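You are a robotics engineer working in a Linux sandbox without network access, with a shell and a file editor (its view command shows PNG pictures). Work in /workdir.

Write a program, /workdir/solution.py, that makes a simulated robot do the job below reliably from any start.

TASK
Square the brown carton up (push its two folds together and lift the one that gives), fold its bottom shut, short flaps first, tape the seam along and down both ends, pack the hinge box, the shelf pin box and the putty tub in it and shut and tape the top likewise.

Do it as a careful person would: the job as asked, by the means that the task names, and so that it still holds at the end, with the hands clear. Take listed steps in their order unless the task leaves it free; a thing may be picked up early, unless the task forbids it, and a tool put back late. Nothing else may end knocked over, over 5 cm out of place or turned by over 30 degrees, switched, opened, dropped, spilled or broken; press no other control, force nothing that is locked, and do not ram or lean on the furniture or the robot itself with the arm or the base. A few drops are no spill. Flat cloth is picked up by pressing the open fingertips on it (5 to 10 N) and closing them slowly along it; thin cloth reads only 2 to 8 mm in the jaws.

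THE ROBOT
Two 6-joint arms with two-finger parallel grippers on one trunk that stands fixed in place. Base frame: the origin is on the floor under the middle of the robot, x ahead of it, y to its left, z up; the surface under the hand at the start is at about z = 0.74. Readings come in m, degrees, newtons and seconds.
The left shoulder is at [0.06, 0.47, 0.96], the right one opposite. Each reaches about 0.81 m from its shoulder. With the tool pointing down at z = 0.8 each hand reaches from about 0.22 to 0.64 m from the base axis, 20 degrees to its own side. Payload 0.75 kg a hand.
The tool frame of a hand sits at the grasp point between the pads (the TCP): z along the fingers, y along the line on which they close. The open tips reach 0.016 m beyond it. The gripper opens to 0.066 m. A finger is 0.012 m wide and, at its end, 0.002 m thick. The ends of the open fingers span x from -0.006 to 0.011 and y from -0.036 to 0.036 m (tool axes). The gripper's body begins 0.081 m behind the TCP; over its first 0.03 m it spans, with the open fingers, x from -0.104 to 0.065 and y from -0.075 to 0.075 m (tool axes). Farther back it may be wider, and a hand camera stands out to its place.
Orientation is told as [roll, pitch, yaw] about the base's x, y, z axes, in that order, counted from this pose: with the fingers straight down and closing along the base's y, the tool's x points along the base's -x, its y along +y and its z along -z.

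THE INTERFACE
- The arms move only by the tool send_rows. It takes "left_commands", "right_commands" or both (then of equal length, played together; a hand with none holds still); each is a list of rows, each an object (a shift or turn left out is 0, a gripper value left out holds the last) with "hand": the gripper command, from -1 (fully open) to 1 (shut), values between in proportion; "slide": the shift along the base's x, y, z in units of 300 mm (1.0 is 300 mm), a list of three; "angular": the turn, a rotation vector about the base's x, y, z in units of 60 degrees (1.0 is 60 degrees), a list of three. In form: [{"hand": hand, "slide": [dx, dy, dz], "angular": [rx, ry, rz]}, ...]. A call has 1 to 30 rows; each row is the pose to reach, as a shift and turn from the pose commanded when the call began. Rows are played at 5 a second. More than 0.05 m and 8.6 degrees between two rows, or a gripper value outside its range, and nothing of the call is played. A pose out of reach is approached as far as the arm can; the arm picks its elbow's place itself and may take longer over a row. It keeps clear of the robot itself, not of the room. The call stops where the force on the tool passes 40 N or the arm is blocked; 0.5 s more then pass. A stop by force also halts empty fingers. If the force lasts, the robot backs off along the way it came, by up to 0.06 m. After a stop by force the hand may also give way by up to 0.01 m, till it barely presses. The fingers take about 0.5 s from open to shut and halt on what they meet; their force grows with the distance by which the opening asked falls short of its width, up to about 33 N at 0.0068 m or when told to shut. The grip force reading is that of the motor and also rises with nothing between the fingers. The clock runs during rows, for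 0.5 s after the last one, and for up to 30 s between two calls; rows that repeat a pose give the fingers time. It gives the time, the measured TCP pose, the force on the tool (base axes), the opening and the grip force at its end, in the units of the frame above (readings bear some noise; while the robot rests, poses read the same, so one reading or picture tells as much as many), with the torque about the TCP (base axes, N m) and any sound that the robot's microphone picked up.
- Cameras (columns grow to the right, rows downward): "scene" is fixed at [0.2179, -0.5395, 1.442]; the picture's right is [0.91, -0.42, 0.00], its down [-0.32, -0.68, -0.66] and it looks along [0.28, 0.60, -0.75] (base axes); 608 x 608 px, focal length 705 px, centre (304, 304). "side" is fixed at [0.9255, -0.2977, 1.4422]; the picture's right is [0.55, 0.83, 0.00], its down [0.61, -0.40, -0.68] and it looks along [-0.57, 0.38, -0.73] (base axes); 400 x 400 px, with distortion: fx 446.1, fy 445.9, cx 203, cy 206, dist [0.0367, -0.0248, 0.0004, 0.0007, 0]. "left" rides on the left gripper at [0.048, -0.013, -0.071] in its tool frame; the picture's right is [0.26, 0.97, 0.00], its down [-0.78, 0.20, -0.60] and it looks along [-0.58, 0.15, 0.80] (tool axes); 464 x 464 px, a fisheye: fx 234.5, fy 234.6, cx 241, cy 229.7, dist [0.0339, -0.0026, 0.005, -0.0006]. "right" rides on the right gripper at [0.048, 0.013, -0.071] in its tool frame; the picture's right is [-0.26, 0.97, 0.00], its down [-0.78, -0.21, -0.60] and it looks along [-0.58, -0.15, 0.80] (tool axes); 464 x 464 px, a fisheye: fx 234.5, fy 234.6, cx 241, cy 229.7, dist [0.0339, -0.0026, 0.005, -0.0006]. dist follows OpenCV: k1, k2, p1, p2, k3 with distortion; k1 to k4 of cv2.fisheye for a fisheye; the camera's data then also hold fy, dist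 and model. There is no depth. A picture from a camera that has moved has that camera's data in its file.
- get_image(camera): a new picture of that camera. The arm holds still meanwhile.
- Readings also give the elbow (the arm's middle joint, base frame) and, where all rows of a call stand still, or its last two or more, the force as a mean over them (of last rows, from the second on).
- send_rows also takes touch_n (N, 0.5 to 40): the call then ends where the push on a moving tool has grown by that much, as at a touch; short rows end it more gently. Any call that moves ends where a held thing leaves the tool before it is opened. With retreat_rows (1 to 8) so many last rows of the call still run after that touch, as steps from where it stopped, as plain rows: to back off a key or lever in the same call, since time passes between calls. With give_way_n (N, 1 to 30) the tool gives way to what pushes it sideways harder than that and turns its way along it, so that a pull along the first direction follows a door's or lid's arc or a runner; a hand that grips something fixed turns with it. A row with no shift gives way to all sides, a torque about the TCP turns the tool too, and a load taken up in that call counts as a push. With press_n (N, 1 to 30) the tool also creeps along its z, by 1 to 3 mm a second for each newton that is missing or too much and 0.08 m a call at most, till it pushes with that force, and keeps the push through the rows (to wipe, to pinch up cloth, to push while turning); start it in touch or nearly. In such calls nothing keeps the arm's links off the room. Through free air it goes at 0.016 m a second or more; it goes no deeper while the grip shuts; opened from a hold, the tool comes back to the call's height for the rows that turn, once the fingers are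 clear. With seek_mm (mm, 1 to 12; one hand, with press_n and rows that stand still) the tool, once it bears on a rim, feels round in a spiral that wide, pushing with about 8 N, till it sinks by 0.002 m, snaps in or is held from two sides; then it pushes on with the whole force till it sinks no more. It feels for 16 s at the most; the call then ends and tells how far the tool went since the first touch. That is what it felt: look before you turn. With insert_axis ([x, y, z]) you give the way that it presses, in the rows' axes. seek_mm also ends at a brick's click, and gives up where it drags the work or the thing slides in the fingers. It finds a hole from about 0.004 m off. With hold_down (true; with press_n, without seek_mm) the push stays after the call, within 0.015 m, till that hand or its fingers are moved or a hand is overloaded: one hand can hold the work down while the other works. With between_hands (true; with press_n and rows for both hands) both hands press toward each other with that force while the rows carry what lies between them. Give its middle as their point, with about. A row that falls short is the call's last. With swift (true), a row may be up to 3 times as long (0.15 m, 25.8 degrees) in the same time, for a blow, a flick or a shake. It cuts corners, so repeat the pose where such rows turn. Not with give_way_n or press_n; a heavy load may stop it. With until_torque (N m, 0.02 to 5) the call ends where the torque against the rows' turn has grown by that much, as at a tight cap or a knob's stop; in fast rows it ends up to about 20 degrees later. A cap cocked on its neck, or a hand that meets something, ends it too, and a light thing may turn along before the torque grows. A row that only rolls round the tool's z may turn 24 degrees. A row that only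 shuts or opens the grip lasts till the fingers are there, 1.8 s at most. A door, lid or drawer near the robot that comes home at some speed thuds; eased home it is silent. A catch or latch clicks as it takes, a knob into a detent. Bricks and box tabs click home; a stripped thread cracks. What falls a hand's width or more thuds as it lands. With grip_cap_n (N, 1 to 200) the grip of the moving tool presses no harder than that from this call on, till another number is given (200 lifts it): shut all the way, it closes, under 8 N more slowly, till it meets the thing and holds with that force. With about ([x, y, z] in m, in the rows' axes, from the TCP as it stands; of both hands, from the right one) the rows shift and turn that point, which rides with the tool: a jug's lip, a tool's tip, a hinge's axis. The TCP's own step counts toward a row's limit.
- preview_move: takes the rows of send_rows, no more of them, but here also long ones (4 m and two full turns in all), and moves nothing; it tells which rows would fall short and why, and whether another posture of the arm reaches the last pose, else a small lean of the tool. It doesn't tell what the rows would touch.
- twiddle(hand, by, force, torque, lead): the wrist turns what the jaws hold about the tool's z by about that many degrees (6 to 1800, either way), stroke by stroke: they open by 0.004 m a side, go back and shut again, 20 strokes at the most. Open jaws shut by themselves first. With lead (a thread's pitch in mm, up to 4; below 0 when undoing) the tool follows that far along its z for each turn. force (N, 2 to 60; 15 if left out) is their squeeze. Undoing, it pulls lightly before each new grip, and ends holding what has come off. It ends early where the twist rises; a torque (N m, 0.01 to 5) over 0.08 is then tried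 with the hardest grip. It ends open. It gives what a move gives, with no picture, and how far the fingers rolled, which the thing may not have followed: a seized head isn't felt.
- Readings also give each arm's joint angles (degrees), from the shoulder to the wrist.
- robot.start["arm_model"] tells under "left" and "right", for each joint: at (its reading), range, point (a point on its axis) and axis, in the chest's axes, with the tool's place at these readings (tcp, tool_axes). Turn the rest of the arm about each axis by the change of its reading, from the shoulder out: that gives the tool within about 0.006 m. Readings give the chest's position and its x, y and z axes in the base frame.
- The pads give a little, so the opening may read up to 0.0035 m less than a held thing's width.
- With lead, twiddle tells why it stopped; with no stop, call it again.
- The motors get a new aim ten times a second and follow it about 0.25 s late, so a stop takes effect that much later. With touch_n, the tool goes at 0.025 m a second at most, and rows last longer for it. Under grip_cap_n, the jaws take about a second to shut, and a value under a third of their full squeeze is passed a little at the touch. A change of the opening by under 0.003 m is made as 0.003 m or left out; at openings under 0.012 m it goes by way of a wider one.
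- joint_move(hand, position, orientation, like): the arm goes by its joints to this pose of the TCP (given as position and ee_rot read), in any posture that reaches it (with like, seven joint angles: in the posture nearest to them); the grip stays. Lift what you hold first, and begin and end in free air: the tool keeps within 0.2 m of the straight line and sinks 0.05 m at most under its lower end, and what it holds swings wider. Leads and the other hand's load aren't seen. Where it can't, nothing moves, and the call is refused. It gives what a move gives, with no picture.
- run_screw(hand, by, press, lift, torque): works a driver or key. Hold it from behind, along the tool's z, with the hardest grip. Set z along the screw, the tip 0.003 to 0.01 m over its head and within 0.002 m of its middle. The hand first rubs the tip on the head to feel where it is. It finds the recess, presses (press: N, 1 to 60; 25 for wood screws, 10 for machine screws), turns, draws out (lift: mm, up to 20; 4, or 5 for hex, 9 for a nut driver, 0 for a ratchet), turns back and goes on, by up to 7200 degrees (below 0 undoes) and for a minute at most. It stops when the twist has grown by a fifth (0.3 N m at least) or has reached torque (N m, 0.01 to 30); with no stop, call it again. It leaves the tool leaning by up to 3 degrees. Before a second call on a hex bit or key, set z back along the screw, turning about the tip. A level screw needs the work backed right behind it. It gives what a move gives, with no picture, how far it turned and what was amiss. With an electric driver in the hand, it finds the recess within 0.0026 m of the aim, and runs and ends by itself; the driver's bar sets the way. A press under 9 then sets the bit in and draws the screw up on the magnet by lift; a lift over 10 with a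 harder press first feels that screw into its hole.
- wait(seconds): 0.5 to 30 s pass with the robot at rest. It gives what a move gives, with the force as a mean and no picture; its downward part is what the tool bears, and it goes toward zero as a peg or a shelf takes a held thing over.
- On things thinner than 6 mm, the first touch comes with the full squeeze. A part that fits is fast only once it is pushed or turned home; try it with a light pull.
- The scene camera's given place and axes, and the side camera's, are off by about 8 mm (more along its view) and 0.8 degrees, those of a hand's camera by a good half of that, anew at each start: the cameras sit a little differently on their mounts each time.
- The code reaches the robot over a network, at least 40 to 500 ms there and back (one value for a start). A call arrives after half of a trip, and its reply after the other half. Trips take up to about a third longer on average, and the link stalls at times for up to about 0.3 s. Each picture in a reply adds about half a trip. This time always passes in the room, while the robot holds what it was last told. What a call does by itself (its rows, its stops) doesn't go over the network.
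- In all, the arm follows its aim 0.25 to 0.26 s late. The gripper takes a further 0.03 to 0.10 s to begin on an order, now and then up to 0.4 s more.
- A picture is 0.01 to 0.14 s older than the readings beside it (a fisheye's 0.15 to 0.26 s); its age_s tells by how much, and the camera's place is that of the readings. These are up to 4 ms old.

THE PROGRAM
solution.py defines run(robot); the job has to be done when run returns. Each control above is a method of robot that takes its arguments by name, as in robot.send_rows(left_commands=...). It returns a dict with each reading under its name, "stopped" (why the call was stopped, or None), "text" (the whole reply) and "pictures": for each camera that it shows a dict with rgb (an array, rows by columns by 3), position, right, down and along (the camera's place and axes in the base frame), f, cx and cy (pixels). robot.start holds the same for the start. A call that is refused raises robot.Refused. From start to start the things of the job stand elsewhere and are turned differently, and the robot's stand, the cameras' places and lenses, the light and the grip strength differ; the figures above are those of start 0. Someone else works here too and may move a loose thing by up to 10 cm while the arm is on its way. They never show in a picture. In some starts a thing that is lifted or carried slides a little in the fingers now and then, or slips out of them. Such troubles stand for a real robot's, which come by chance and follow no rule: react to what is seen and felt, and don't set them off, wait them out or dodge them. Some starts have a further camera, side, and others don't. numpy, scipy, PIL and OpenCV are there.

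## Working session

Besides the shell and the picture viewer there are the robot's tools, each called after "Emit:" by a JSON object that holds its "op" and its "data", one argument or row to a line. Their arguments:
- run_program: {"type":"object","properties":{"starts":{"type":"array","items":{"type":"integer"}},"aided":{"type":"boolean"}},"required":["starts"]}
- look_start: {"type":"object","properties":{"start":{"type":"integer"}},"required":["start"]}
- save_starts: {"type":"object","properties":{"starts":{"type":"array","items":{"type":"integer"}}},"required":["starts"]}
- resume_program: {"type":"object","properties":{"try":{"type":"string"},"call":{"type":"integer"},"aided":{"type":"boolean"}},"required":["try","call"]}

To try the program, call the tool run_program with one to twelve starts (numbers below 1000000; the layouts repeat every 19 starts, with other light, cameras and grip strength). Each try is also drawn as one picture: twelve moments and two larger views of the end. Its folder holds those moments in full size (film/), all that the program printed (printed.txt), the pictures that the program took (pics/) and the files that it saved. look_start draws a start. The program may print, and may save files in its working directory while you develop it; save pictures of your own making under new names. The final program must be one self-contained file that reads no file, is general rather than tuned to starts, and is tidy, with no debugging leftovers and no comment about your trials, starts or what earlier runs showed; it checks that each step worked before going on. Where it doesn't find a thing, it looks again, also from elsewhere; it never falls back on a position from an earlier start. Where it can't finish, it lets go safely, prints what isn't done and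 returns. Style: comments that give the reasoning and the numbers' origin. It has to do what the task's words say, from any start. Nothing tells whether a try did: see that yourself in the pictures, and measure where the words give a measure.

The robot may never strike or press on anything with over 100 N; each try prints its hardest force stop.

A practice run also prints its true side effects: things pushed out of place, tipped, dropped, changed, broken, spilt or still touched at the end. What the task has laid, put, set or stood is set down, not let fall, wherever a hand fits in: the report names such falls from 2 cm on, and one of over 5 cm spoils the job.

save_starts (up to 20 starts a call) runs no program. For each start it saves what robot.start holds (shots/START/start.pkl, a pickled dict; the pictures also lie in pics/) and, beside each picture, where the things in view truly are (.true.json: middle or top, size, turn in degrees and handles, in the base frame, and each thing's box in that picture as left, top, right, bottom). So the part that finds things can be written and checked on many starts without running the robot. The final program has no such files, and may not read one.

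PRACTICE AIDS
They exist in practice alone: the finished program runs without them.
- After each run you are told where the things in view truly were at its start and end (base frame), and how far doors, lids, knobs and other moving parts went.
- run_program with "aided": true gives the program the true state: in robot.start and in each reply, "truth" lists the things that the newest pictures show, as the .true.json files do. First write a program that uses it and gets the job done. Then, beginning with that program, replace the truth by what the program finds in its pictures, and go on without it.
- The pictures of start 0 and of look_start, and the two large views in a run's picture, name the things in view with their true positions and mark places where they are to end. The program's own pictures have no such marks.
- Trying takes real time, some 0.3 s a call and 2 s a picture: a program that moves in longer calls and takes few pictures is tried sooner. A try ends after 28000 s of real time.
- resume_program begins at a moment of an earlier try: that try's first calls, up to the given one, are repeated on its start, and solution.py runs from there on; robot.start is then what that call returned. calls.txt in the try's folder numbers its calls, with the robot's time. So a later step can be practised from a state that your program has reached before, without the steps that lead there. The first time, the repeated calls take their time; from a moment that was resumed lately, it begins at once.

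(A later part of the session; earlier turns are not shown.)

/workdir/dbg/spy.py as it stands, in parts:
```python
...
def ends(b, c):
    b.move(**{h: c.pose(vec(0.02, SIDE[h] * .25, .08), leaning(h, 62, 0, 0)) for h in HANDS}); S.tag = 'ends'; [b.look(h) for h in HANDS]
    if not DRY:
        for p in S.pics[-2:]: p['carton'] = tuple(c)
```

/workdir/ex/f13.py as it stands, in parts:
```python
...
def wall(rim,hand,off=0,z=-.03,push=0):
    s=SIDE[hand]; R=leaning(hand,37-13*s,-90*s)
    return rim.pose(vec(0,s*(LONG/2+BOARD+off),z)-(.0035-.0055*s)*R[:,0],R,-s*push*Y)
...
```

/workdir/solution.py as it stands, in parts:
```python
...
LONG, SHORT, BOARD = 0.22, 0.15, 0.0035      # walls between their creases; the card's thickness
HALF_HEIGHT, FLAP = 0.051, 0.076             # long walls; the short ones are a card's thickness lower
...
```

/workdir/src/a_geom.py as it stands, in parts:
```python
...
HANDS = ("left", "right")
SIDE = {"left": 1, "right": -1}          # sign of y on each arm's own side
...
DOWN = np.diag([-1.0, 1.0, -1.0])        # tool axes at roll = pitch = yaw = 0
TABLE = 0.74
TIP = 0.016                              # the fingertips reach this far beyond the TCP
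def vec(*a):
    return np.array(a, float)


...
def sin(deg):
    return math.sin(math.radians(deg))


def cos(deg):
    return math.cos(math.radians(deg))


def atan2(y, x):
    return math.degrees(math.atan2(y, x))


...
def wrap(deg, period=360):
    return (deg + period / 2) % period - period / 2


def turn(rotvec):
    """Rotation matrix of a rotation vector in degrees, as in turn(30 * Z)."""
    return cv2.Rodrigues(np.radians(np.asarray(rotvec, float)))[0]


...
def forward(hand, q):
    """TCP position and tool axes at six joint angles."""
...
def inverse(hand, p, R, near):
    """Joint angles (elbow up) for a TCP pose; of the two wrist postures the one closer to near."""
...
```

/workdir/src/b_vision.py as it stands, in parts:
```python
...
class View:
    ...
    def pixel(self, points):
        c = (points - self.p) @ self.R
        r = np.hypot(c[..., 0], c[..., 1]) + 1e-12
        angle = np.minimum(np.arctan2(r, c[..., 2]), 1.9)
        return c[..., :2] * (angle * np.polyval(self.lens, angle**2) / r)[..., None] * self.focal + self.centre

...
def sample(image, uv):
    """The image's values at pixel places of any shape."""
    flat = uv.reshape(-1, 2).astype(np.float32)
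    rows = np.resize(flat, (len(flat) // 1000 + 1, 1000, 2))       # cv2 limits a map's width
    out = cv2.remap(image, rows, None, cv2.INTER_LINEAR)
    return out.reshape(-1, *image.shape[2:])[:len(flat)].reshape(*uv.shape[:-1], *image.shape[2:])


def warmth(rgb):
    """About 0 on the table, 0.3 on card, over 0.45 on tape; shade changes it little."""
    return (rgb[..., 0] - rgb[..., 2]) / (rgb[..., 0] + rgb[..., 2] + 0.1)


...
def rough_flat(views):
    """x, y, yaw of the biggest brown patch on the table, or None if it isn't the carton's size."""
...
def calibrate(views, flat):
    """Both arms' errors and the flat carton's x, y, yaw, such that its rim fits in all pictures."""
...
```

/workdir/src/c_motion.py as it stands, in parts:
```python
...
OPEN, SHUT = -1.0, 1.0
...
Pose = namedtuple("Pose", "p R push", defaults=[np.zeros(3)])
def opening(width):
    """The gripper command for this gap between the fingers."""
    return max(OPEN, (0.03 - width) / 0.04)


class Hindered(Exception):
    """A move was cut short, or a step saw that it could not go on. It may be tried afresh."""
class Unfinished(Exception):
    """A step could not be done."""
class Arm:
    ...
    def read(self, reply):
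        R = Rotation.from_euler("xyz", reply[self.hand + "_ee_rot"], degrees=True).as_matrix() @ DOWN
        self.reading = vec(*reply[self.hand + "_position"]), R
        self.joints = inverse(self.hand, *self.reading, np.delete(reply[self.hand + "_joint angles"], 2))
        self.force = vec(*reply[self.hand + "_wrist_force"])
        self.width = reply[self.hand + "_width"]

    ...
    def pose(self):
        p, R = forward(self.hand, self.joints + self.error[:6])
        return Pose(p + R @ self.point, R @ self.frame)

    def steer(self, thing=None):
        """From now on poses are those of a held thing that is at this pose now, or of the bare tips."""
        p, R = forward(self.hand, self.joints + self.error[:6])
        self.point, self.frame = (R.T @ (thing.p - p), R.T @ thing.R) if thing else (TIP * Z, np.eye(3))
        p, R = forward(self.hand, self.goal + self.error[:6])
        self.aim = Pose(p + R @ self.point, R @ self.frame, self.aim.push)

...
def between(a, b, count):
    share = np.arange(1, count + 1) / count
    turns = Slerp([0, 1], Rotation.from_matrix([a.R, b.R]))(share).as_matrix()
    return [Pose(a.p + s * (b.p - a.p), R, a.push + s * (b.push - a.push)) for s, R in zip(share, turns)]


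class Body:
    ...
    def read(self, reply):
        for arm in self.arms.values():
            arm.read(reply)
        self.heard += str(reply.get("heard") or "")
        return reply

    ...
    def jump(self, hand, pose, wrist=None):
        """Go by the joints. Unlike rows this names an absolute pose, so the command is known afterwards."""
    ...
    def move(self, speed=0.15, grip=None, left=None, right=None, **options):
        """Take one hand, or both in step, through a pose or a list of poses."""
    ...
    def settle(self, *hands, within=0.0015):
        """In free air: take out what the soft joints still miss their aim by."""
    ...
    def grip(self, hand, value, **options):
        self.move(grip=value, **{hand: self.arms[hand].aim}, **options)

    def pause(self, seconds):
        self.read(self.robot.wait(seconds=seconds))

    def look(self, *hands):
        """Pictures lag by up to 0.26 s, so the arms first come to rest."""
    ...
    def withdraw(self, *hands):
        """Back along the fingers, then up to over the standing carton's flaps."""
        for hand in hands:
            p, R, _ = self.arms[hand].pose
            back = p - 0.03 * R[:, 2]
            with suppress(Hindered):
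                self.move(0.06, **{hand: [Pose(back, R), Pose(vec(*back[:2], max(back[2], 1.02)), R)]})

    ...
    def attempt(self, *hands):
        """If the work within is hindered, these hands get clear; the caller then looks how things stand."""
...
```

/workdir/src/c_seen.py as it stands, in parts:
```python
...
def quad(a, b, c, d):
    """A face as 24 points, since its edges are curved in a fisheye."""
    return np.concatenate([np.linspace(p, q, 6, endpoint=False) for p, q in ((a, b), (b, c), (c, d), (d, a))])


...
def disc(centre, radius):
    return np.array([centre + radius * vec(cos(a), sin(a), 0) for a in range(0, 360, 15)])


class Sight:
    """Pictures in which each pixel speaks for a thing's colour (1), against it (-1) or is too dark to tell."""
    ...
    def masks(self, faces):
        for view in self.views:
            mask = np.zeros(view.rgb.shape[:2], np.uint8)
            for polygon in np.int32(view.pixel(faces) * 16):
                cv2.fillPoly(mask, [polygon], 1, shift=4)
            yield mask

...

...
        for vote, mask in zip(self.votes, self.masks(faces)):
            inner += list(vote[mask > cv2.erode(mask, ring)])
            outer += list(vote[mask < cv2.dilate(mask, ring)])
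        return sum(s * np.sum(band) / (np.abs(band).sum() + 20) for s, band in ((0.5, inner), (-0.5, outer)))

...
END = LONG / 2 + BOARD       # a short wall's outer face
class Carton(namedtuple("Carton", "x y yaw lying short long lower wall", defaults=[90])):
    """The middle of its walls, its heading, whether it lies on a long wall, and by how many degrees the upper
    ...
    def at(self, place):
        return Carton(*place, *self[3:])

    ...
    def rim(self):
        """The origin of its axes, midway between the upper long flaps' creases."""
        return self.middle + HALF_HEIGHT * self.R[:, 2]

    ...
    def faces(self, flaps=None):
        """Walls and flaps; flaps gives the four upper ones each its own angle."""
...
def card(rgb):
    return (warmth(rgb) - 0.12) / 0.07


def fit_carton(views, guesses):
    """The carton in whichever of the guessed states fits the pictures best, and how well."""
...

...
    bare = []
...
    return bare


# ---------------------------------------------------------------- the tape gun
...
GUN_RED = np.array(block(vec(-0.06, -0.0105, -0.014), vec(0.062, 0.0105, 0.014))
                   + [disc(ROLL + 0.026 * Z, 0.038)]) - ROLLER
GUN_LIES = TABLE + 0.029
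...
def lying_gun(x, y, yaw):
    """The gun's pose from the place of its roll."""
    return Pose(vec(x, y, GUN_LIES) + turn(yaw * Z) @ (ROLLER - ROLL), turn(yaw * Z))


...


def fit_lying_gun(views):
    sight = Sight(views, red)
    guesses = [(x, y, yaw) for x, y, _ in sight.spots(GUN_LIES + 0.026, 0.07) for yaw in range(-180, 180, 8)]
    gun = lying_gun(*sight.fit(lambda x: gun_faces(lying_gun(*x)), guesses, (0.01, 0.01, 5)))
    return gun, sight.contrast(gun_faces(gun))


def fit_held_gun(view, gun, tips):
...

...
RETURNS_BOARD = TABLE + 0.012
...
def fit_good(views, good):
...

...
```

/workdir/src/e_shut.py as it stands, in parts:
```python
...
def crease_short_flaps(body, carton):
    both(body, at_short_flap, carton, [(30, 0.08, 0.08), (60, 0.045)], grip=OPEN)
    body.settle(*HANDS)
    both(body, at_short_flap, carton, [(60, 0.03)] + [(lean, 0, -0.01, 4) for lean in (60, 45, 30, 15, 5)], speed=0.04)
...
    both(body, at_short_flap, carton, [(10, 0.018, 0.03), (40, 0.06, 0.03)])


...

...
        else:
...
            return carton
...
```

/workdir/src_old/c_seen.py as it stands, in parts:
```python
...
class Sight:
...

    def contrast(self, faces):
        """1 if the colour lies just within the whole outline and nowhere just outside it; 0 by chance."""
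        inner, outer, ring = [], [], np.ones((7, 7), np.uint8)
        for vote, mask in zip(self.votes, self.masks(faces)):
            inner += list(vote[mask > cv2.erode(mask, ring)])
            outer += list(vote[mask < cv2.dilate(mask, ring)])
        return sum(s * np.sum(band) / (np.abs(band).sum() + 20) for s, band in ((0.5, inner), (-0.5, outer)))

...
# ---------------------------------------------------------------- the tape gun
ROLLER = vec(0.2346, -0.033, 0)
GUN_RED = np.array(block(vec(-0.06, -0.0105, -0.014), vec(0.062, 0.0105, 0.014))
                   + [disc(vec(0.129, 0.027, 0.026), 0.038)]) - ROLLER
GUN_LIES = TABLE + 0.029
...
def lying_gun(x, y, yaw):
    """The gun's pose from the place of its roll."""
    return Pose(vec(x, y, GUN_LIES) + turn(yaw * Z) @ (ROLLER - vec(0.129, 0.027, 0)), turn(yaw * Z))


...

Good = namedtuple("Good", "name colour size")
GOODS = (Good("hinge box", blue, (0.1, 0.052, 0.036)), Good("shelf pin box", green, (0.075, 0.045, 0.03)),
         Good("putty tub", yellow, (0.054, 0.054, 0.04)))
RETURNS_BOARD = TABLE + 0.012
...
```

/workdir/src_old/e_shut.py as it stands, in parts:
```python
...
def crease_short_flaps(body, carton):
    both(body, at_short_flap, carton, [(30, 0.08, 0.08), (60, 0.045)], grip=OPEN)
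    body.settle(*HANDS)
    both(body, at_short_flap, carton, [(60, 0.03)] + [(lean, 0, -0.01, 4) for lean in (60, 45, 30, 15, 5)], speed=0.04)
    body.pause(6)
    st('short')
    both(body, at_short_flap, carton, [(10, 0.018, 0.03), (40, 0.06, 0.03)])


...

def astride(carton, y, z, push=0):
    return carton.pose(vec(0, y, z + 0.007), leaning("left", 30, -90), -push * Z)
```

```bash
cd /workdir && sed -i 's/np.clip(command, JOINT_MIN, JOINT_MAX)/np.clip(command, JOINT_MIN + 0.5, JOINT_MAX - 0.5)/' src/c_motion.py && cat > src/d_task.py <<'E'
# ---------------------------------------------------------------- looking
def leaning(hand, lean, spin, pitch=0):
    """Fingers down, spun about the upright, then leant to point toward the other arm and pitched to
    point back at the robot. At a spin of 90 the camera is on the inner side, at -90 on the outer."""
    s = SIDE[hand]
    return turn(pitch * Y) @ turn(-s * lean * X) @ turn(s * spin * Z) @ DOWN


# Fingertip x, y (own side), z, then lean, spin and pitch: postures as unlike as those of the job,
# all with the marked-out work place in the part of the picture that the fingers leave free.
SURVEY = [(0.36, 0.15, 0.97, 10, 0, 0), (0.36, 0.13, 0.95, 30, 60, 0), (0.38, 0.16, 0.95, 15, -80, 0),
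          (0.42, 0.20, 0.91, 55, -40, 15), (0.33, 0.20, 0.91, 60, 10, -25)]
SURE = 0.45      # the contrast of a fit that is believed: a right one has 0.6 or more, a wrong one about 0.3


def survey(body):
    """Find the flat carton and, from its known size, both arms' errors."""
    for higher in 0, 0.02, 0.06, 0.1:
        views = []
        for x, y, z, *turns in SURVEY:
            poses = {hand: Pose(vec(x, SIDE[hand] * y, z + higher), leaning(hand, *turns)) for hand in HANDS}
            # The hand that starts nearer the middle gets out of the other's way first.
            for hand in sorted(body.unsure, key=lambda hand: SIDE[hand] * body.arms[hand].pose.p[1]):
                body.jump(hand, poses[hand])
            with body.attempt():
                body.move(**poses)
            views += body.look(*HANDS)
        rough = rough_flat(views)
        if rough is None:
            continue
        errors, (x, y, yaw) = calibrate(views, rough)
        carton = Carton(x + SHORT / 2 * sin(yaw), y - SHORT / 2 * cos(yaw), yaw, True, 0, 0, 0, 2)
        # It fits every picture only if it lay still meanwhile.
        if min(Sight([view], card).contrast(carton.faces()) for view in views) > SURE:
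            for hand, arm in body.arms.items():
                arm.error = errors[hand]
                arm.steer()
            return carton
    raise Unfinished("the flat carton is not to be seen")


def overlook(body, y, farther=0):
    body.move(grip=OPEN, **{hand: Pose(vec(0.39, y + SIDE[hand] * (0.19 + farther), 1.07), leaning(hand, 38, 0, 6))
                            for hand in HANDS})
    return body.look(*HANDS)


def find_carton(body, *guesses):
    """Look from both ends, and if that leaves doubt, again from wider apart."""
    for farther in 0, 0.05, 0.1:
        carton, contrast = fit_carton(overlook(body, np.clip(guesses[0].y, -0.12, 0.12), farther), guesses)
        if contrast > SURE:
            return carton
        guesses = (*guesses, carton)
    raise Unfinished("the carton is not to be made out")


def find_gun(body):
    for place in (0.42, -0.32, 1.04), (0.42, -0.2, 1.08), (0.38, -0.42, 1.08):
        body.move(grip=OPEN, right=Pose(vec(*place), leaning("right", 3, 0, 5)))
        gun, contrast = fit_lying_gun(body.look("right"))
        if contrast > SURE:
            return gun
    raise Unfinished("the tape gun is not to be seen")


def work_place(gun):
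    """x, y, yaw for work with both hands: a level hand needs 0.25 m from the carton's middle to the gun's roll."""
    return vec(0.37, np.clip(roll_edge(gun) + 0.26, -0.04, 0.09), 0)


# ---------------------------------------------------------------- squaring up
class Folds:
    """Poses of the shut fingertips on the two folds of the carton while it lies on a long wall."""

    def __init__(self, carton):
        self.R = turn(carton.yaw * Z)
        self.origin = vec(carton.x, carton.y, TABLE + BOARD) - LONG / 2 * self.R[:, 1]
        self.raised = dict.fromkeys(HANDS, 0.0)      # how much too high each fingertip's height reads

    def corner(self, hand, y, z, lean, squeeze=0, down=0):
        """The tips' leading corner, 9 mm off the tool's axis, at y, z from the right fold's crease.
        A corner lets the fold turn; a finger's flat side would hold it shut."""
        R = self.R @ leaning(hand, lean, 90)
        return Pose(self.origin + self.R @ vec(0, y, z + self.raised[hand]) - 0.009 * R[:, 0], R,
                    self.R @ vec(0, -SIDE[hand] * squeeze, -down))

    def lifter(self, angle, squeeze=0, down=0, y=0, z=0):
        """The left fold is the one that gives: it rises on an arc as wide as a short wall."""
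        return self.corner("left", LONG + SHORT * cos(angle) + y, SHORT * sin(angle) + z, 17, squeeze, down)

    def anvil(self, angle, squeeze=0, down=0, y=0, z=0):
        """Its heel is on the table. It leans back as the wall rises, since the camera stands out 34 degrees."""
        lean = np.interp(angle, (55, 88), (17, 38))
        return self.corner("right", y - 0.003 * sin(angle), z + 0.011 * sin(lean) - BOARD, lean, squeeze, down)


def reach_folds(body, carton):
    """Bring a fingertip to each fold. The gun may lie 3 cm from the right one, so that hand comes in steeply."""
    folds, angle, lean = Folds(carton), carton.wall, np.interp(carton.wall, (20, 80), (-10, 35))
    body.move(grip=SHUT, left=[folds.lifter(0, y=0.05, z=z) for z in (0.2, 0.07)],
              right=[folds.corner("right", -0.01, z, lean) for z in (0.2, 0.07)])
    if Sight(body.look(*HANDS), card).contrast(carton.faces(), 9) < SURE:
        raise Hindered("the carton is no longer where it was seen")
    body.move(0.06, left=folds.lifter(0, y=0.05, z=0.01), right=folds.corner("right", -0.011, 0.01, lean))
    body.settle(*HANDS)
    # The folds are 7 mm high; a light touch on the table tells each tip's height better than sight.
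    body.move(0.02, left=folds.lifter(0, 0, 2, 0.05, -0.002), right=folds.corner("right", -0.011, -0.0055, lean, 0, 2))
    folds.raised = {hand: arm.pose.p[2] - arm.aim.p[2] - 0.002 for hand, arm in body.arms.items()}
    body.move(left=folds.lifter(angle, y=0.05), right=folds.corner("right", -0.011, -0.001, lean))
    # A shove away from the gun gives the right hand room to lean.
    folds.origin = folds.origin + 0.032 * folds.R[:, 1]
    body.move(0.04, left=folds.lifter(angle, y=0.014), right=folds.anvil(angle, y=0.005, z=0.002))
    body.move(0.02, right=[folds.anvil(angle, y=-0.002, z=0.002), folds.anvil(angle, 0, 2, -0.002)])
    body.settle("left", within=0.001)
    body.move(0.02, left=folds.lifter(angle))
    return folds


def push_open(body, carton, place):
    def squeeze(angle):
        """Like a toggle, the flat carton takes 26 N at first and little once it has begun to open."""
        return np.interp(angle, (5, 8, 14, 25, 35, 45, 58), (26, 24, 18, 10, 7, 5, 4))

    folds, first = reach_folds(body, carton), carton.wall
    forces = np.linspace(2, squeeze(first), 7)
    body.move(left=[folds.lifter(first, f) for f in forces], right=[folds.anvil(first, f, 1) for f in forces])
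    arc = [(max(a, first), squeeze(max(a, first))) for a in (5, 8, 14, 25, 35, 45, 58)]
    body.move(0.03, left=[folds.lifter(*a) for a in arc], right=[folds.anvil(*a, z=a[0] / 2e4) for a in arc])
    # Between the tips it goes to where the right wall can swing out 0.1 m without meeting the gun.
    folds.origin, folds.R = vec(0.38, place[1] + 0.05 - LONG / 2, TABLE + BOARD), np.eye(3)
    body.move(0.06, left=folds.lifter(*arc[-1]), right=folds.anvil(*arc[-1], z=0.0035))
    body.move(0.04, left=[folds.lifter(a, 2, 2) for a in (73, 88)], right=[folds.anvil(a, 2, z=0.002) for a in (73, 88)])
    # Pinned to the table by the left hand, it is bent on by the 42 degrees that its creases spring back.
    body.move(left=folds.lifter(90, 2, 12))
    body.move(right=[folds.corner("right", -0.06, 0.09, 38), folds.corner("right", -0.2, 0.16, 45)])
    body.move(0.06, left=[folds.lifter(a, 1, 10 if a < 115 else 5) for a in np.linspace(90, 132, 8)])
    body.pause(SETTING)
    body.move(0.06, left=[folds.lifter(a, z=max(0, 100 - a) / 1000) for a in np.linspace(132, 65, 10)])


SETTING = 6      # seconds in which a held crease takes its set


def square_up(body, carton, place):
    square = Carton(0.38, place[1] + 0.05, 0, True, 0, 0, 0)
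    for _ in range(5):
        with body.attempt(*HANDS):
            push_open(body, carton, place)
        carton = find_carton(body, square, square._replace(wall=45), square._replace(wall=5), carton)
        if carton.wall > 80:
            return carton._replace(wall=90)
        carton = carton._replace(wall=carton.wall if carton.wall > 6 else 2)
    raise Unfinished("the carton does not stay square")


# ---------------------------------------------------------------- shifting and turning over
def both(body, place, carton, stations, **options):
    """Both hands alike, each at its own end of the carton, so that their pushes cancel."""
    body.move(**{hand: [place(carton, hand, *station) for station in stations] for hand in HANDS}, **options)


def on_short_wall(carton, hand, off=0, up=0, push=0):
    """Both open fingertips side by side. A lying carton is pushed low down, or it would shear.
    To swivel a standing one far, the right wrist has the range only with its camera inward."""
    s, frame = SIDE[hand], turn(carton.yaw * Z)
    camera_out = carton.lying or hand == "left"
    R = leaning(hand, 24, -90) if camera_out else leaning(hand, 44 if carton.lower else 50, 90)
    z = TABLE + 0.04 if carton.lying else carton.rim[2] - 0.02
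    spot = vec(0, s * (END + off), z + up) - (-0.002 if camera_out else 0.009) * R[:, 0]
    return Pose(vec(carton.x, carton.y, 0) + frame @ spot, frame @ R, -s * push * frame @ Y)


def slide(body, carton, goal, within):
    """Push the carton between both open hands till it is seen that near to the goal's x, y and yaw."""
    for _ in range(3):
        if (np.abs(goal - carton[:3]) < within).all():
            break
        way = [carton.at(place) for place in np.linspace(carton[:3], goal, 9)]
        with body.attempt(*HANDS):
            both(body, on_short_wall, carton, [(0.035, 0.11), (0.015,)], grip=OPEN)
            body.settle(*HANDS, within=0.003)
            both(body, on_short_wall, carton, [(0,), (0, 0, 5)], speed=0.04)
            body.move(0.08, **{hand: [on_short_wall(step, hand, 0, 0, 5) for step in way] for hand in HANDS})
            both(body, on_short_wall, way[-1], [(0,), (0.012,)], speed=0.05)
            both(body, on_short_wall, way[-1], [(0.03, 0.11)])
        carton = find_carton(body, way[-1], carton)._replace(wall=90)
    return carton


def clasp(spot, hand, yaw, off=0, squeeze=0, up=0, lean=80):
    """The shut fingertips end-on against a short wall: only their ends grip on card."""
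    s, frame = SIDE[hand], turn(yaw * Z)
    return Pose(spot + frame @ vec(0, s * (END + off), up), frame @ leaning(hand, lean, -75), -s * squeeze * frame @ Y)


def tip_over(body, carton, place):
    """A quarter turn that brings the far side up. Lifted 43 mm beyond its middle, the carton
    swivels on the fingertips and hangs that way by itself."""
    if carton.lying:
        after, rise = carton.at(place)._replace(lying=False), 0
    else:       # the folded flaps put its centre of mass 12 mm toward the open end
        after, rise = Carton(place[0] - 0.035, place[1], 0, True, 0, 0, 90), -0.012
    for squeeze in 5, 7, 9, 9:
        carton = slide(body, carton, place, (0.045, 0.015, 6))
        start = carton.middle + turn(carton.yaw * Z) @ vec(0.043, 0, rise)
        end, yaw = after.middle + vec(-rise, 0, 0.043), carton.yaw
        top = vec(*end[:2], TABLE + math.hypot(start[2] - TABLE, end[2] - TABLE) + 0.015)
        way = [(start + (k, k, min(1, 0.15 + 1.8 * k)) * (top - start), (1 - k) * yaw) for k in np.linspace(0, 1, 7)]
        with body.attempt(*HANDS):
            both(body, clasp, start, [(yaw, 0.04, 0, 0.14, 45), (yaw, 0.015, 0, 0.04, 70), (yaw, 0.01)], grip=SHUT)
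            body.settle(*HANDS)
            both(body, clasp, start, [(yaw,), (yaw, 0, squeeze)], speed=0.04)
            body.move(0.1, **{hand: [clasp(spot, hand, yaw, 0, squeeze) for spot, yaw in way] for hand in HANDS})
            both(body, clasp, end, [(0, 0, squeeze, 0.012)], speed=0.1)
            both(body, clasp, end, [(0, 0, squeeze, 0.002), (0, 0, 0, 0.002), (0, 0.008, 0, 0.004)], speed=0.03)
            both(body, clasp, end, [(0, 0.015, 0, 0.04, 70), (0, 0.04, 0, 0.1, 55)])
        carton = find_carton(body, after, carton)._replace(wall=90)
        if carton.lying == after.lying:
            return carton
    raise Unfinished("the carton does not turn over")


E
python3 - <<'E'
import re
s=open('src/e_shut.py').read()
s=re.sub(r"    st\('\w+'\)\n","",s).replace("body.pause(6)","body.pause(SETTING)")
a=s.index("def astride")
s=s[:a]+'''def fold_shut(body, carton, place):
    """Creased card springs back by two fifths, so the flaps are folded in three stages. The long ones end
    as a roof at about 50 degrees over the short ones, which one hand can then press flat."""
    for _ in range(7):
        carton = slide(body, carton, place, (0.03, 0.035, 13))
        if carton.long >= 15:
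            stage, hoped = crease_long_flaps, carton._replace(short=85, long=50)
        elif carton.short >= 30:
            stage, hoped = catch_short_flaps, carton._replace(short=85, long=25)
        else:
            stage, hoped = crease_short_flaps, carton._replace(short=55)
        with body.attempt(*HANDS):
            stage(body, carton)
        carton = find_carton(body, hoped, carton)
        if carton.long >= 40:
            return carton
    raise Unfinished("the flaps do not stay folded")


'''
open('src/e_shut.py','w').write(s)
s=open('src/c_seen.py').read()
s=s.replace('''    def contrast(self, faces):
        """1 if the colour lies just within the whole outline and nowhere just outside it; 0 by chance."""
        inner, outer, ring = [], [], np.ones((7, 7), np.uint8)''','''    def contrast(self, faces, width=3):
        """1 if the colour fills so many px within the whole outline and none outside it; 0 by chance."""
        inner, outer, ring = [], [], np.ones((2 * width + 1, 2 * width + 1), np.uint8)''')
s=s.replace('''def fit_lying_gun(''','''def roll_edge(gun):
    """The y up to which the lying gun reaches toward the carton."""
    return (gun.p + gun.R @ (ROLL - ROLLER))[1] + 0.055


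def fit_lying_gun(''').replace("ROLLER = vec(0.2346, -0.033, 0)","ROLLER, ROLL = vec(0.2346, -0.033, 0), vec(0.129, 0.027, 0)").replace("disc(vec(0.129, 0.027, 0.026), 0.038)","disc(ROLL + 0.026 * Z, 0.038)").replace("(ROLLER - vec(0.129, 0.027, 0))","(ROLLER - ROLL)")
open('src/c_seen.py','w').write(s)
E
cat > src/f_tape.py <<'E'
# ---------------------------------------------------------------- taking the gun up and laying it down
GUN_STANDS = vec(0.40, -0.34)
# The forearm's roll, the wrist's bend and the hand's roll. Only bent backward like this
# has the wrist the range to go from the lying gun through the whole taping stroke.
WRIST_BACK, WRIST_AHEAD = (-170, -60, 10), (0, 80, 30)


def on_handle(arm, gun):
    """Deep on the handle, next to the heavy roll. The hand leans sideways by as much as keeps
    the forearm's roll 7 degrees off its stop."""
    for lean in range(4, 18):
        R = gun.R @ turn(lean * X) @ turn(8 * Y) @ turn(180 * Z) @ DOWN
        p = gun.p + gun.R @ (vec(0.043, 0, -0.022) - ROLLER)
        if -168 < inverse("right", p - TIP * R[:, 2], R, vec(0, 0, 0, *WRIST_BACK))[3] - arm.error[3] < 0:
            break
    return p, R


def standing_up(gun):
    """The gun from lying to standing on its roller. The table bears it, or it would pivot in the jaws."""
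    yaw = atan2(gun.R[1, 0], gun.R[0, 0])
    return [Pose(vec(*(gun.p[:2] + k * (GUN_STANDS - gun.p[:2])), TABLE + 0.029 * cos(90 * k) + 0.018 * sin(90 * k)),
                 turn((yaw - (120 + yaw) * k**2) * Z) @ turn(90 * k * Y), min(1.5, 15 * k) * Z)
            for k in np.linspace(0, 1, 11)]


GUN_HANGS = Pose(vec(0.44, -0.3, 0.86), turn(-120 * Z) @ turn(90 * Y), 3 * Z)      # it weighs 3 N


def holds_gun(body):
    return 0.018 < body.right.width < 0.028      # the handle reads 22 mm


def take_gun(body, gun):
    """Grip the handle; gives where the gun lay."""
    p, R = on_handle(body.right, gun)
    body.jump("right", Pose(p + 0.17 * Z, turn(10 * X) @ R), WRIST_BACK)
    body.move(grip=opening(0.04), right=Pose(p - 0.07 * R[:, 2], R))
    close, contrast = fit_lying_gun(body.look("right"))
    if contrast < SURE or np.linalg.norm(close.p - gun.p) > 0.03:
        raise Hindered("the tape gun is no longer where it was seen")
    p, R = on_handle(body.right, close)
    body.move(0.05, right=[Pose(p - 0.05 * R[:, 2], R), Pose(p, R)])
    body.settle("right")
    body.grip("right", SHUT)
    if not holds_gun(body):
        raise Hindered("the jaws missed the tape gun")
    body.right.steer(close)
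    return close


def sight_gun(body):
    """The gun gives in the jaws; steer by where the hand's camera sees it now."""
    view, = body.look("right")
    p, R = forward("right", body.right.joints + body.right.error[:6])
    gun, contrast = fit_held_gun(view, body.right.pose, p + TIP * R[:, 2])
    if not holds_gun(body):
        raise Hindered("the tape gun has slipped out")
    if contrast > 0.25:      # the fingers hide half of the outline
        body.right.steer(gun)


def lay_gun_down(body, place):
    """Lift it over the carton, stand it on the table and let it sink onto its side."""
    for _ in range(3):
        with body.attempt():
            if holds_gun(body):
                p, R, _ = body.right.pose
                way = standing_up(place)[::-1]
                if np.linalg.norm(p[:2] - GUN_HANGS.p[:2]) > 0.05:
                    body.move(0.04, right=Pose(vec(*p[:2], p[2] + 0.02), R, 3 * Z))
                body.move(0.08, right=GUN_HANGS)
                sight_gun(body)
                body.move(0.06, right=[way[0]._replace(p=way[0].p + 0.03 * Z)] + way)
            break


def leave_gun(body):
    body.right.steer()
    body.grip("right", opening(0.04))
    p, R, _ = body.right.aim
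    body.move(0.08, right=[Pose(p - 0.07 * R[:, 2], R), Pose(vec(*p[:2], max(p[2], 0.92)), turn(10 * X) @ R)])
    body.jump("right", Pose(vec(0.38, -0.25, 1.05), leaning("right", 20, 0)), WRIST_AHEAD)


# ---------------------------------------------------------------- taping
WALL = END + 0.0125      # the roller's axle when it bears on a short wall


def on_seam(carton, y, z, lean=0, ahead=0, down=0):
    """The roller's axle, z above the shut flaps, with the handle leaning ahead by so much.
    The tape's pull swings the roller out in the jaws and pressing swings it back; x makes up for that."""
    x = np.interp(y, (-0.1, WALL), (np.interp(z, (-0.06, 0), (-0.003, -0.007)), 0.005))
    return carton.pose(vec(x, y, z + BOARD / 2), turn(-lean * X) @ turn(180 * Z) @ turn(90 * Y), vec(0, ahead, 3 - down))


def roll(body, carton, *stations, speed=0.03):
    body.move(speed, right=[on_seam(carton, *station) for station in stations])


def astride(carton, y, z, push=0):
    """The open left hand with a fingertip on each long flap."""
    return carton.pose(vec(0, y, z + 0.007), leaning("left", 30, -90), -push * Z)


def beside_seam(carton, z, push=0):
    """The left hand holds the carton down at its far edge, out of the gun's way."""
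    return carton.pose(vec(0.062, 0.04, z + 0.007), turn(-50 * Z) @ leaning("left", 45, 0), -push * Z)


def tape_up_first_end(body, carton):
    """The gun stays upright: with the handle leaning back, the tape's pull would lift the roller off the wall."""
    roll(body, carton, (-0.15, -0.058, -5), speed=0.08)
    body.settle("right", within=0.003)
    roll(body, carton, (-WALL, -0.058, -5), (-WALL, -0.058, -5, 15))
    for z in (-0.04, -0.02, 0):
        roll(body, carton, (-WALL, z, -5, 15, -3), speed=0.02)
    roll(body, carton, (-WALL, 0.008, -5, 9, -3), (-0.12, 0.016, -5, 5, -3), (-0.112, 0.023, -5, 3, -3), speed=0.02)
    roll(body, carton, (-0.105, 0.016, -5, 1), (-0.105, 0.012, -5, 1, 10), (-0.08, 0.012, 0, 2, 10))


def tape_down_last_end(body, carton):
    """Leaning by 60 degrees the roller bears on the wall; raising the handle brings the blade down and cuts."""
    roll(body, carton, (0.105, 0.012, 61, 0, 5))
    roll(body, carton, (0.115, 0.012, 61), (0.128, 0.003, 61), (WALL, -0.003, 61, -5), (WALL, -0.003, 61, -12))
    roll(body, carton, (WALL, -0.02, 61, -12), speed=0.02)
    roll(body, carton, (WALL, -0.04, 58, -12), speed=0.02)
    roll(body, carton, (WALL, -0.04, 46, -10))
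    roll(body, carton, (0.137, -0.04, 46))


def tape(body, carton):
    body.move(0.08, right=[GUN_HANGS, on_seam(carton, -0.19, 0.03)])
    sight_gun(body)
    body.move(grip=OPEN, left=astride(carton, 0, 0.07))
    body.settle("left")
    if Sight(body.look("left"), card).contrast(carton.faces(), 15) < 0.25:
        raise Hindered("the carton is no longer where it was seen")
    body.move(0.04, left=[astride(carton, 0, 0.04), astride(carton, 0, 0.002, 14)])
    tape_up_first_end(body, carton)
    # The first few centimetres of tape already hold both flaps.
    body.move(left=[astride(carton, 0, 0.012), astride(carton, 0.03, 0.052)])
    body.move(grip=SHUT, left=beside_seam(carton, 0.04))
    body.move(0.04, left=beside_seam(carton, 0, 15))
    roll(body, carton, (0.035, 0.012, 0, 2, 10), (0.10, 0.012, 26, 2, 10))
    tape_down_last_end(body, carton)


def lift_off(body, carton):
    """The gun rises clear of the carton and comes back over it, slowly: the arm is near full stretch."""
    for _ in range(3):
        with body.attempt():
            p, R, _ = body.right.aim
            if holds_gun(body) and (p - carton.rim) @ carton.R[:, 1] > -0.17:
                body.move(0.025, right=Pose(vec(*p[:2], carton.rim[2] + 0.075), R, 3 * Z))
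                roll(body, carton, (-0.17, 0.075), speed=0.05)
            break
    p, R, _ = body.left.aim
    body.move(0.08, left=[Pose(p, R), Pose(vec(*p[:2], max(p[2], carton.rim[2] + 0.09)), R)])


def inspect_tape(body, carton):
    """Where the tape is missing from the seam and the first 6 cm of both ends."""
    body.move(left=carton.pose(vec(0.03, 0.2, 0.12), turn(-20 * Z) @ leaning("left", 50, 0)),
              right=carton.pose(vec(-0.04, -0.25, 0.11), turn(-15 * Z) @ leaning("right", 50, 0)))
    return bare_spots(body.look(*HANDS), carton)


def seal(body, carton, gun):
    """Tape the seam until it is seen covered. Gives the carton and where the gun lies."""
    for _ in range(4):
        # Turned by 40 degrees, the seam runs across the right arm's reach.
        place = vec(0.388, np.clip(roll_edge(gun) + 0.172, -0.035, 0.01), 40)
        carton, seen = slide(body, carton, place, (0.015, 0.015, 4)), find_gun(body)
        with body.attempt():
            seen = take_gun(body, seen)
            gun = gun if np.linalg.norm(seen.p - gun.p) < 0.04 else seen      # small misses must not add up
            body.move(0.08, right=standing_up(seen))
            tape(body, carton)
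        lift_off(body, carton)
        lay_gun_down(body, gun)
        leave_gun(body)
        carton = find_carton(body, carton._replace(short=90, long=90), carton)
        if carton.long > 65 and not inspect_tape(body, carton):
            return carton._replace(short=90, long=90), gun
    raise Unfinished("the tape does not cover the whole seam")


E
cat > src/g_pack.py <<'E'
# ---------------------------------------------------------------- packing
def find_good(body, good):
    for x, y, spin in (0.40, 0.36, -90), (0.40, 0.32, 0), (0.42, 0.22, -60):
        body.move(grip=OPEN, left=Pose(vec(x, y, 1.03), leaning("left", 0, spin)))
        top, contrast = fit_good(body.look("left"), good)
        if contrast > SURE:
            return top
    raise Unfinished(f"the {good.name} is not to be seen")


def over_good(good, top, up=0):
    """Across its width at its middle, 8 mm deep, with the hand pitched as it will be in the carton."""
    yaw = 0 if good.colour is yellow else wrap(atan2(top.R[1, 0], top.R[0, 0]) + 45, 180) - 45
    R = turn(yaw * Z) @ leaning("left", 0, 0, -good.pitch)
    return Pose(top.p + (up - 0.008) * Z - 0.0035 * R[:, 0], R)


def in_carton(carton, good, z):
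    """The gripper's 0.15 m rail goes in along the seam, so the hand tilts to reach toward an end. Its pitch keeps
    the bracket over the far flap, and once the camera is inside it moves off the near flap."""
    x, y = good.berth
    return carton.pose(vec(np.interp(z, (-0.03, 0.01), (x, x - 0.014)), y, z), leaning("left", -300 * y, 0, -good.pitch))


def put_in(body, carton, good):
    far = find_good(body, good)
    body.move(left=[over_good(good, far, 0.2), over_good(good, far, 0.06)])
    top, contrast = fit_good(body.look("left"), good)
    if contrast < SURE or np.linalg.norm(top.p - far.p) > 0.035:
        raise Hindered(f"the {good.name} is no longer where it was seen")
    body.move(0.06, left=over_good(good, top, 0.02))
    body.settle("left")
    body.move(0.04, left=over_good(good, top))
    body.settle("left")
    body.grip("left", SHUT, grip_cap_n=14)      # light card and thin plastic
    if abs(body.left.width - good.size[1]) > 0.006:
        raise Hindered(f"the jaws missed the {good.name}")
    body.move(0.12, left=[over_good(good, top, 0.2), in_carton(carton, good, 0.13)])
    body.settle("left")


def set_down(body, carton, good):
    """The bracket comes to rest on the far flap with the good about a centimetre over the floor."""
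    body.move(0.06, left=[in_carton(carton, good, z) for z in (0.13, 0.01, -0.03, -0.066)])
    body.grip("left", opening(good.size[1] + 0.01))
    body.move(0.08, left=[in_carton(carton, good, z) for z in (-0.03, 0.01, 0.13)])


def pack(body, carton, place, good):
    for _ in range(5):
        carton = slide(body, carton, place, (0.03, 0.035, 13))
        body.move(right=Pose(vec(0.39, carton.y - 0.26, 1.07), leaning("right", 42, 0, 6)))
        try:
            put_in(body, carton, good)
            set_down(body, carton, good)
        except Hindered as reason:
            print("Backing off:", reason)
            if body.left.pose.p[2] > TABLE + 0.08 and body.left.width > 0.02 and body.left.width < 0.06:
                body.withdraw("left")
                set_down(body, carton, good)
            body.grip("left", OPEN)
            body.withdraw("left")
        body.grip("left", OPEN, grip_cap_n=200)
        carton = find_carton(body, carton)
        if lies_inside(body.look(*HANDS), carton, good):
            return carton
    raise Unfinished(f"the {good.name} is not in the carton")


# ---------------------------------------------------------------- the job
def run(robot):
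    body = Body(robot)
    to_do = ["square the carton up", "fold the bottom shut", "tape the bottom",
             *(f"pack the {good.name}" for good in GOODS), "fold the top shut", "tape the top"]
    try:
        for _ in job(body):
            print("Done:", to_do.pop(0))
    except (Unfinished, Hindered) as reason:
        body.right.steer()
        body.withdraw(*HANDS)
        print(f"Gave up, as {reason}. Not done:", "; ".join(to_do))


def job(body):
    """Yields after each of the task's steps."""
    carton, gun = survey(body), find_gun(body)
    carton = square_up(body, carton, work_place(gun))
    yield
    carton = tip_over(body, carton, work_place(gun))
    carton = fold_shut(body, carton, work_place(gun))
    yield
    carton, gun = seal(body, carton, gun)
    yield
    for _ in range(2):
        carton = tip_over(body, carton, work_place(gun))
    for good in GOODS:
        carton = pack(body, carton, work_place(gun), good)
        yield
    carton = fold_shut(body, carton, work_place(gun))
    yield
    seal(body, carton, gun)
    yield
E
python3 - <<'E'
s=open('/workdir/src/c_seen.py').read()
s=s.replace('''Good = namedtuple("Good", "name colour size")
GOODS = (Good("hinge box", blue, (0.1, 0.052, 0.036)), Good("shelf pin box", green, (0.075, 0.045, 0.03)),
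         Good("putty tub", yellow, (0.054, 0.054, 0.04)))''','''# Berth: its place on the carton's floor, side by side with 1 cm between. Pitch: that of the hand that sets it there.
Good = namedtuple("Good", "name colour size berth pitch")
GOODS = (Good("hinge box", blue, (0.1, 0.052, 0.036), (0.015, 0.061), 15),
         Good("shelf pin box", green, (0.075, 0.045, 0.03), (0.025, -0.061), 18),
         Good("putty tub", yellow, (0.054, 0.054, 0.04), (0.03, -0.002), 20))''')
s=s.rstrip()+'''


def lies_inside(views, carton, good):
    """Its colour shows through the carton's mouth."""
    mouth = carton.rim + quad(*[(0.07 * x, 0.105 * y, FLAP) for x, y in ((1, 1), (1, -1), (-1, -1), (-1, 1))]) @ carton.R.T
    sight = Sight(views, good.colour)
    return sum(np.sum(vote[mask > 0] > 0.5) for vote, mask in zip(sight.votes, sight.masks(mouth[None]))) > 100


'''
s=s.replace('''# ---------------------------------------------------------------- the tape gun''','''def bare_spots(views, carton):
    """Of spots 2 cm apart up the right end, along the seam and down the left end, those without tape.
    Tape is warmer by 0.13 or more than the card 5 cm to either side."""
    legs = [[vec(0, s * END, z) for z in (-0.01, -0.03, -0.048)] for s in (-1, 1)]
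    spots = legs[0][::-1] + [vec(0, y, BOARD / 2) for y in np.linspace(-0.1, 0.1, 11)] + legs[1]
    across = np.outer((-0.008, 0, 0.008, -0.05, -0.042, 0.042, 0.05), X)
    bare = []
    for number, spot in enumerate(spots):
        view = views[int(spot[1] < 0)]
        seen = warmth(sample(cv2.blur(view.rgb, (3, 3)), view.pixel(carton.rim + (spot + across) @ carton.R.T)))
        if np.median(seen[:3]) - np.median(seen[3:]) < 0.06:
            bare.append(number)
    return bare


# ---------------------------------------------------------------- the tape gun''')
open('/workdir/src/c_seen.py','w').write(s)
E
```

```text
(no output)
```

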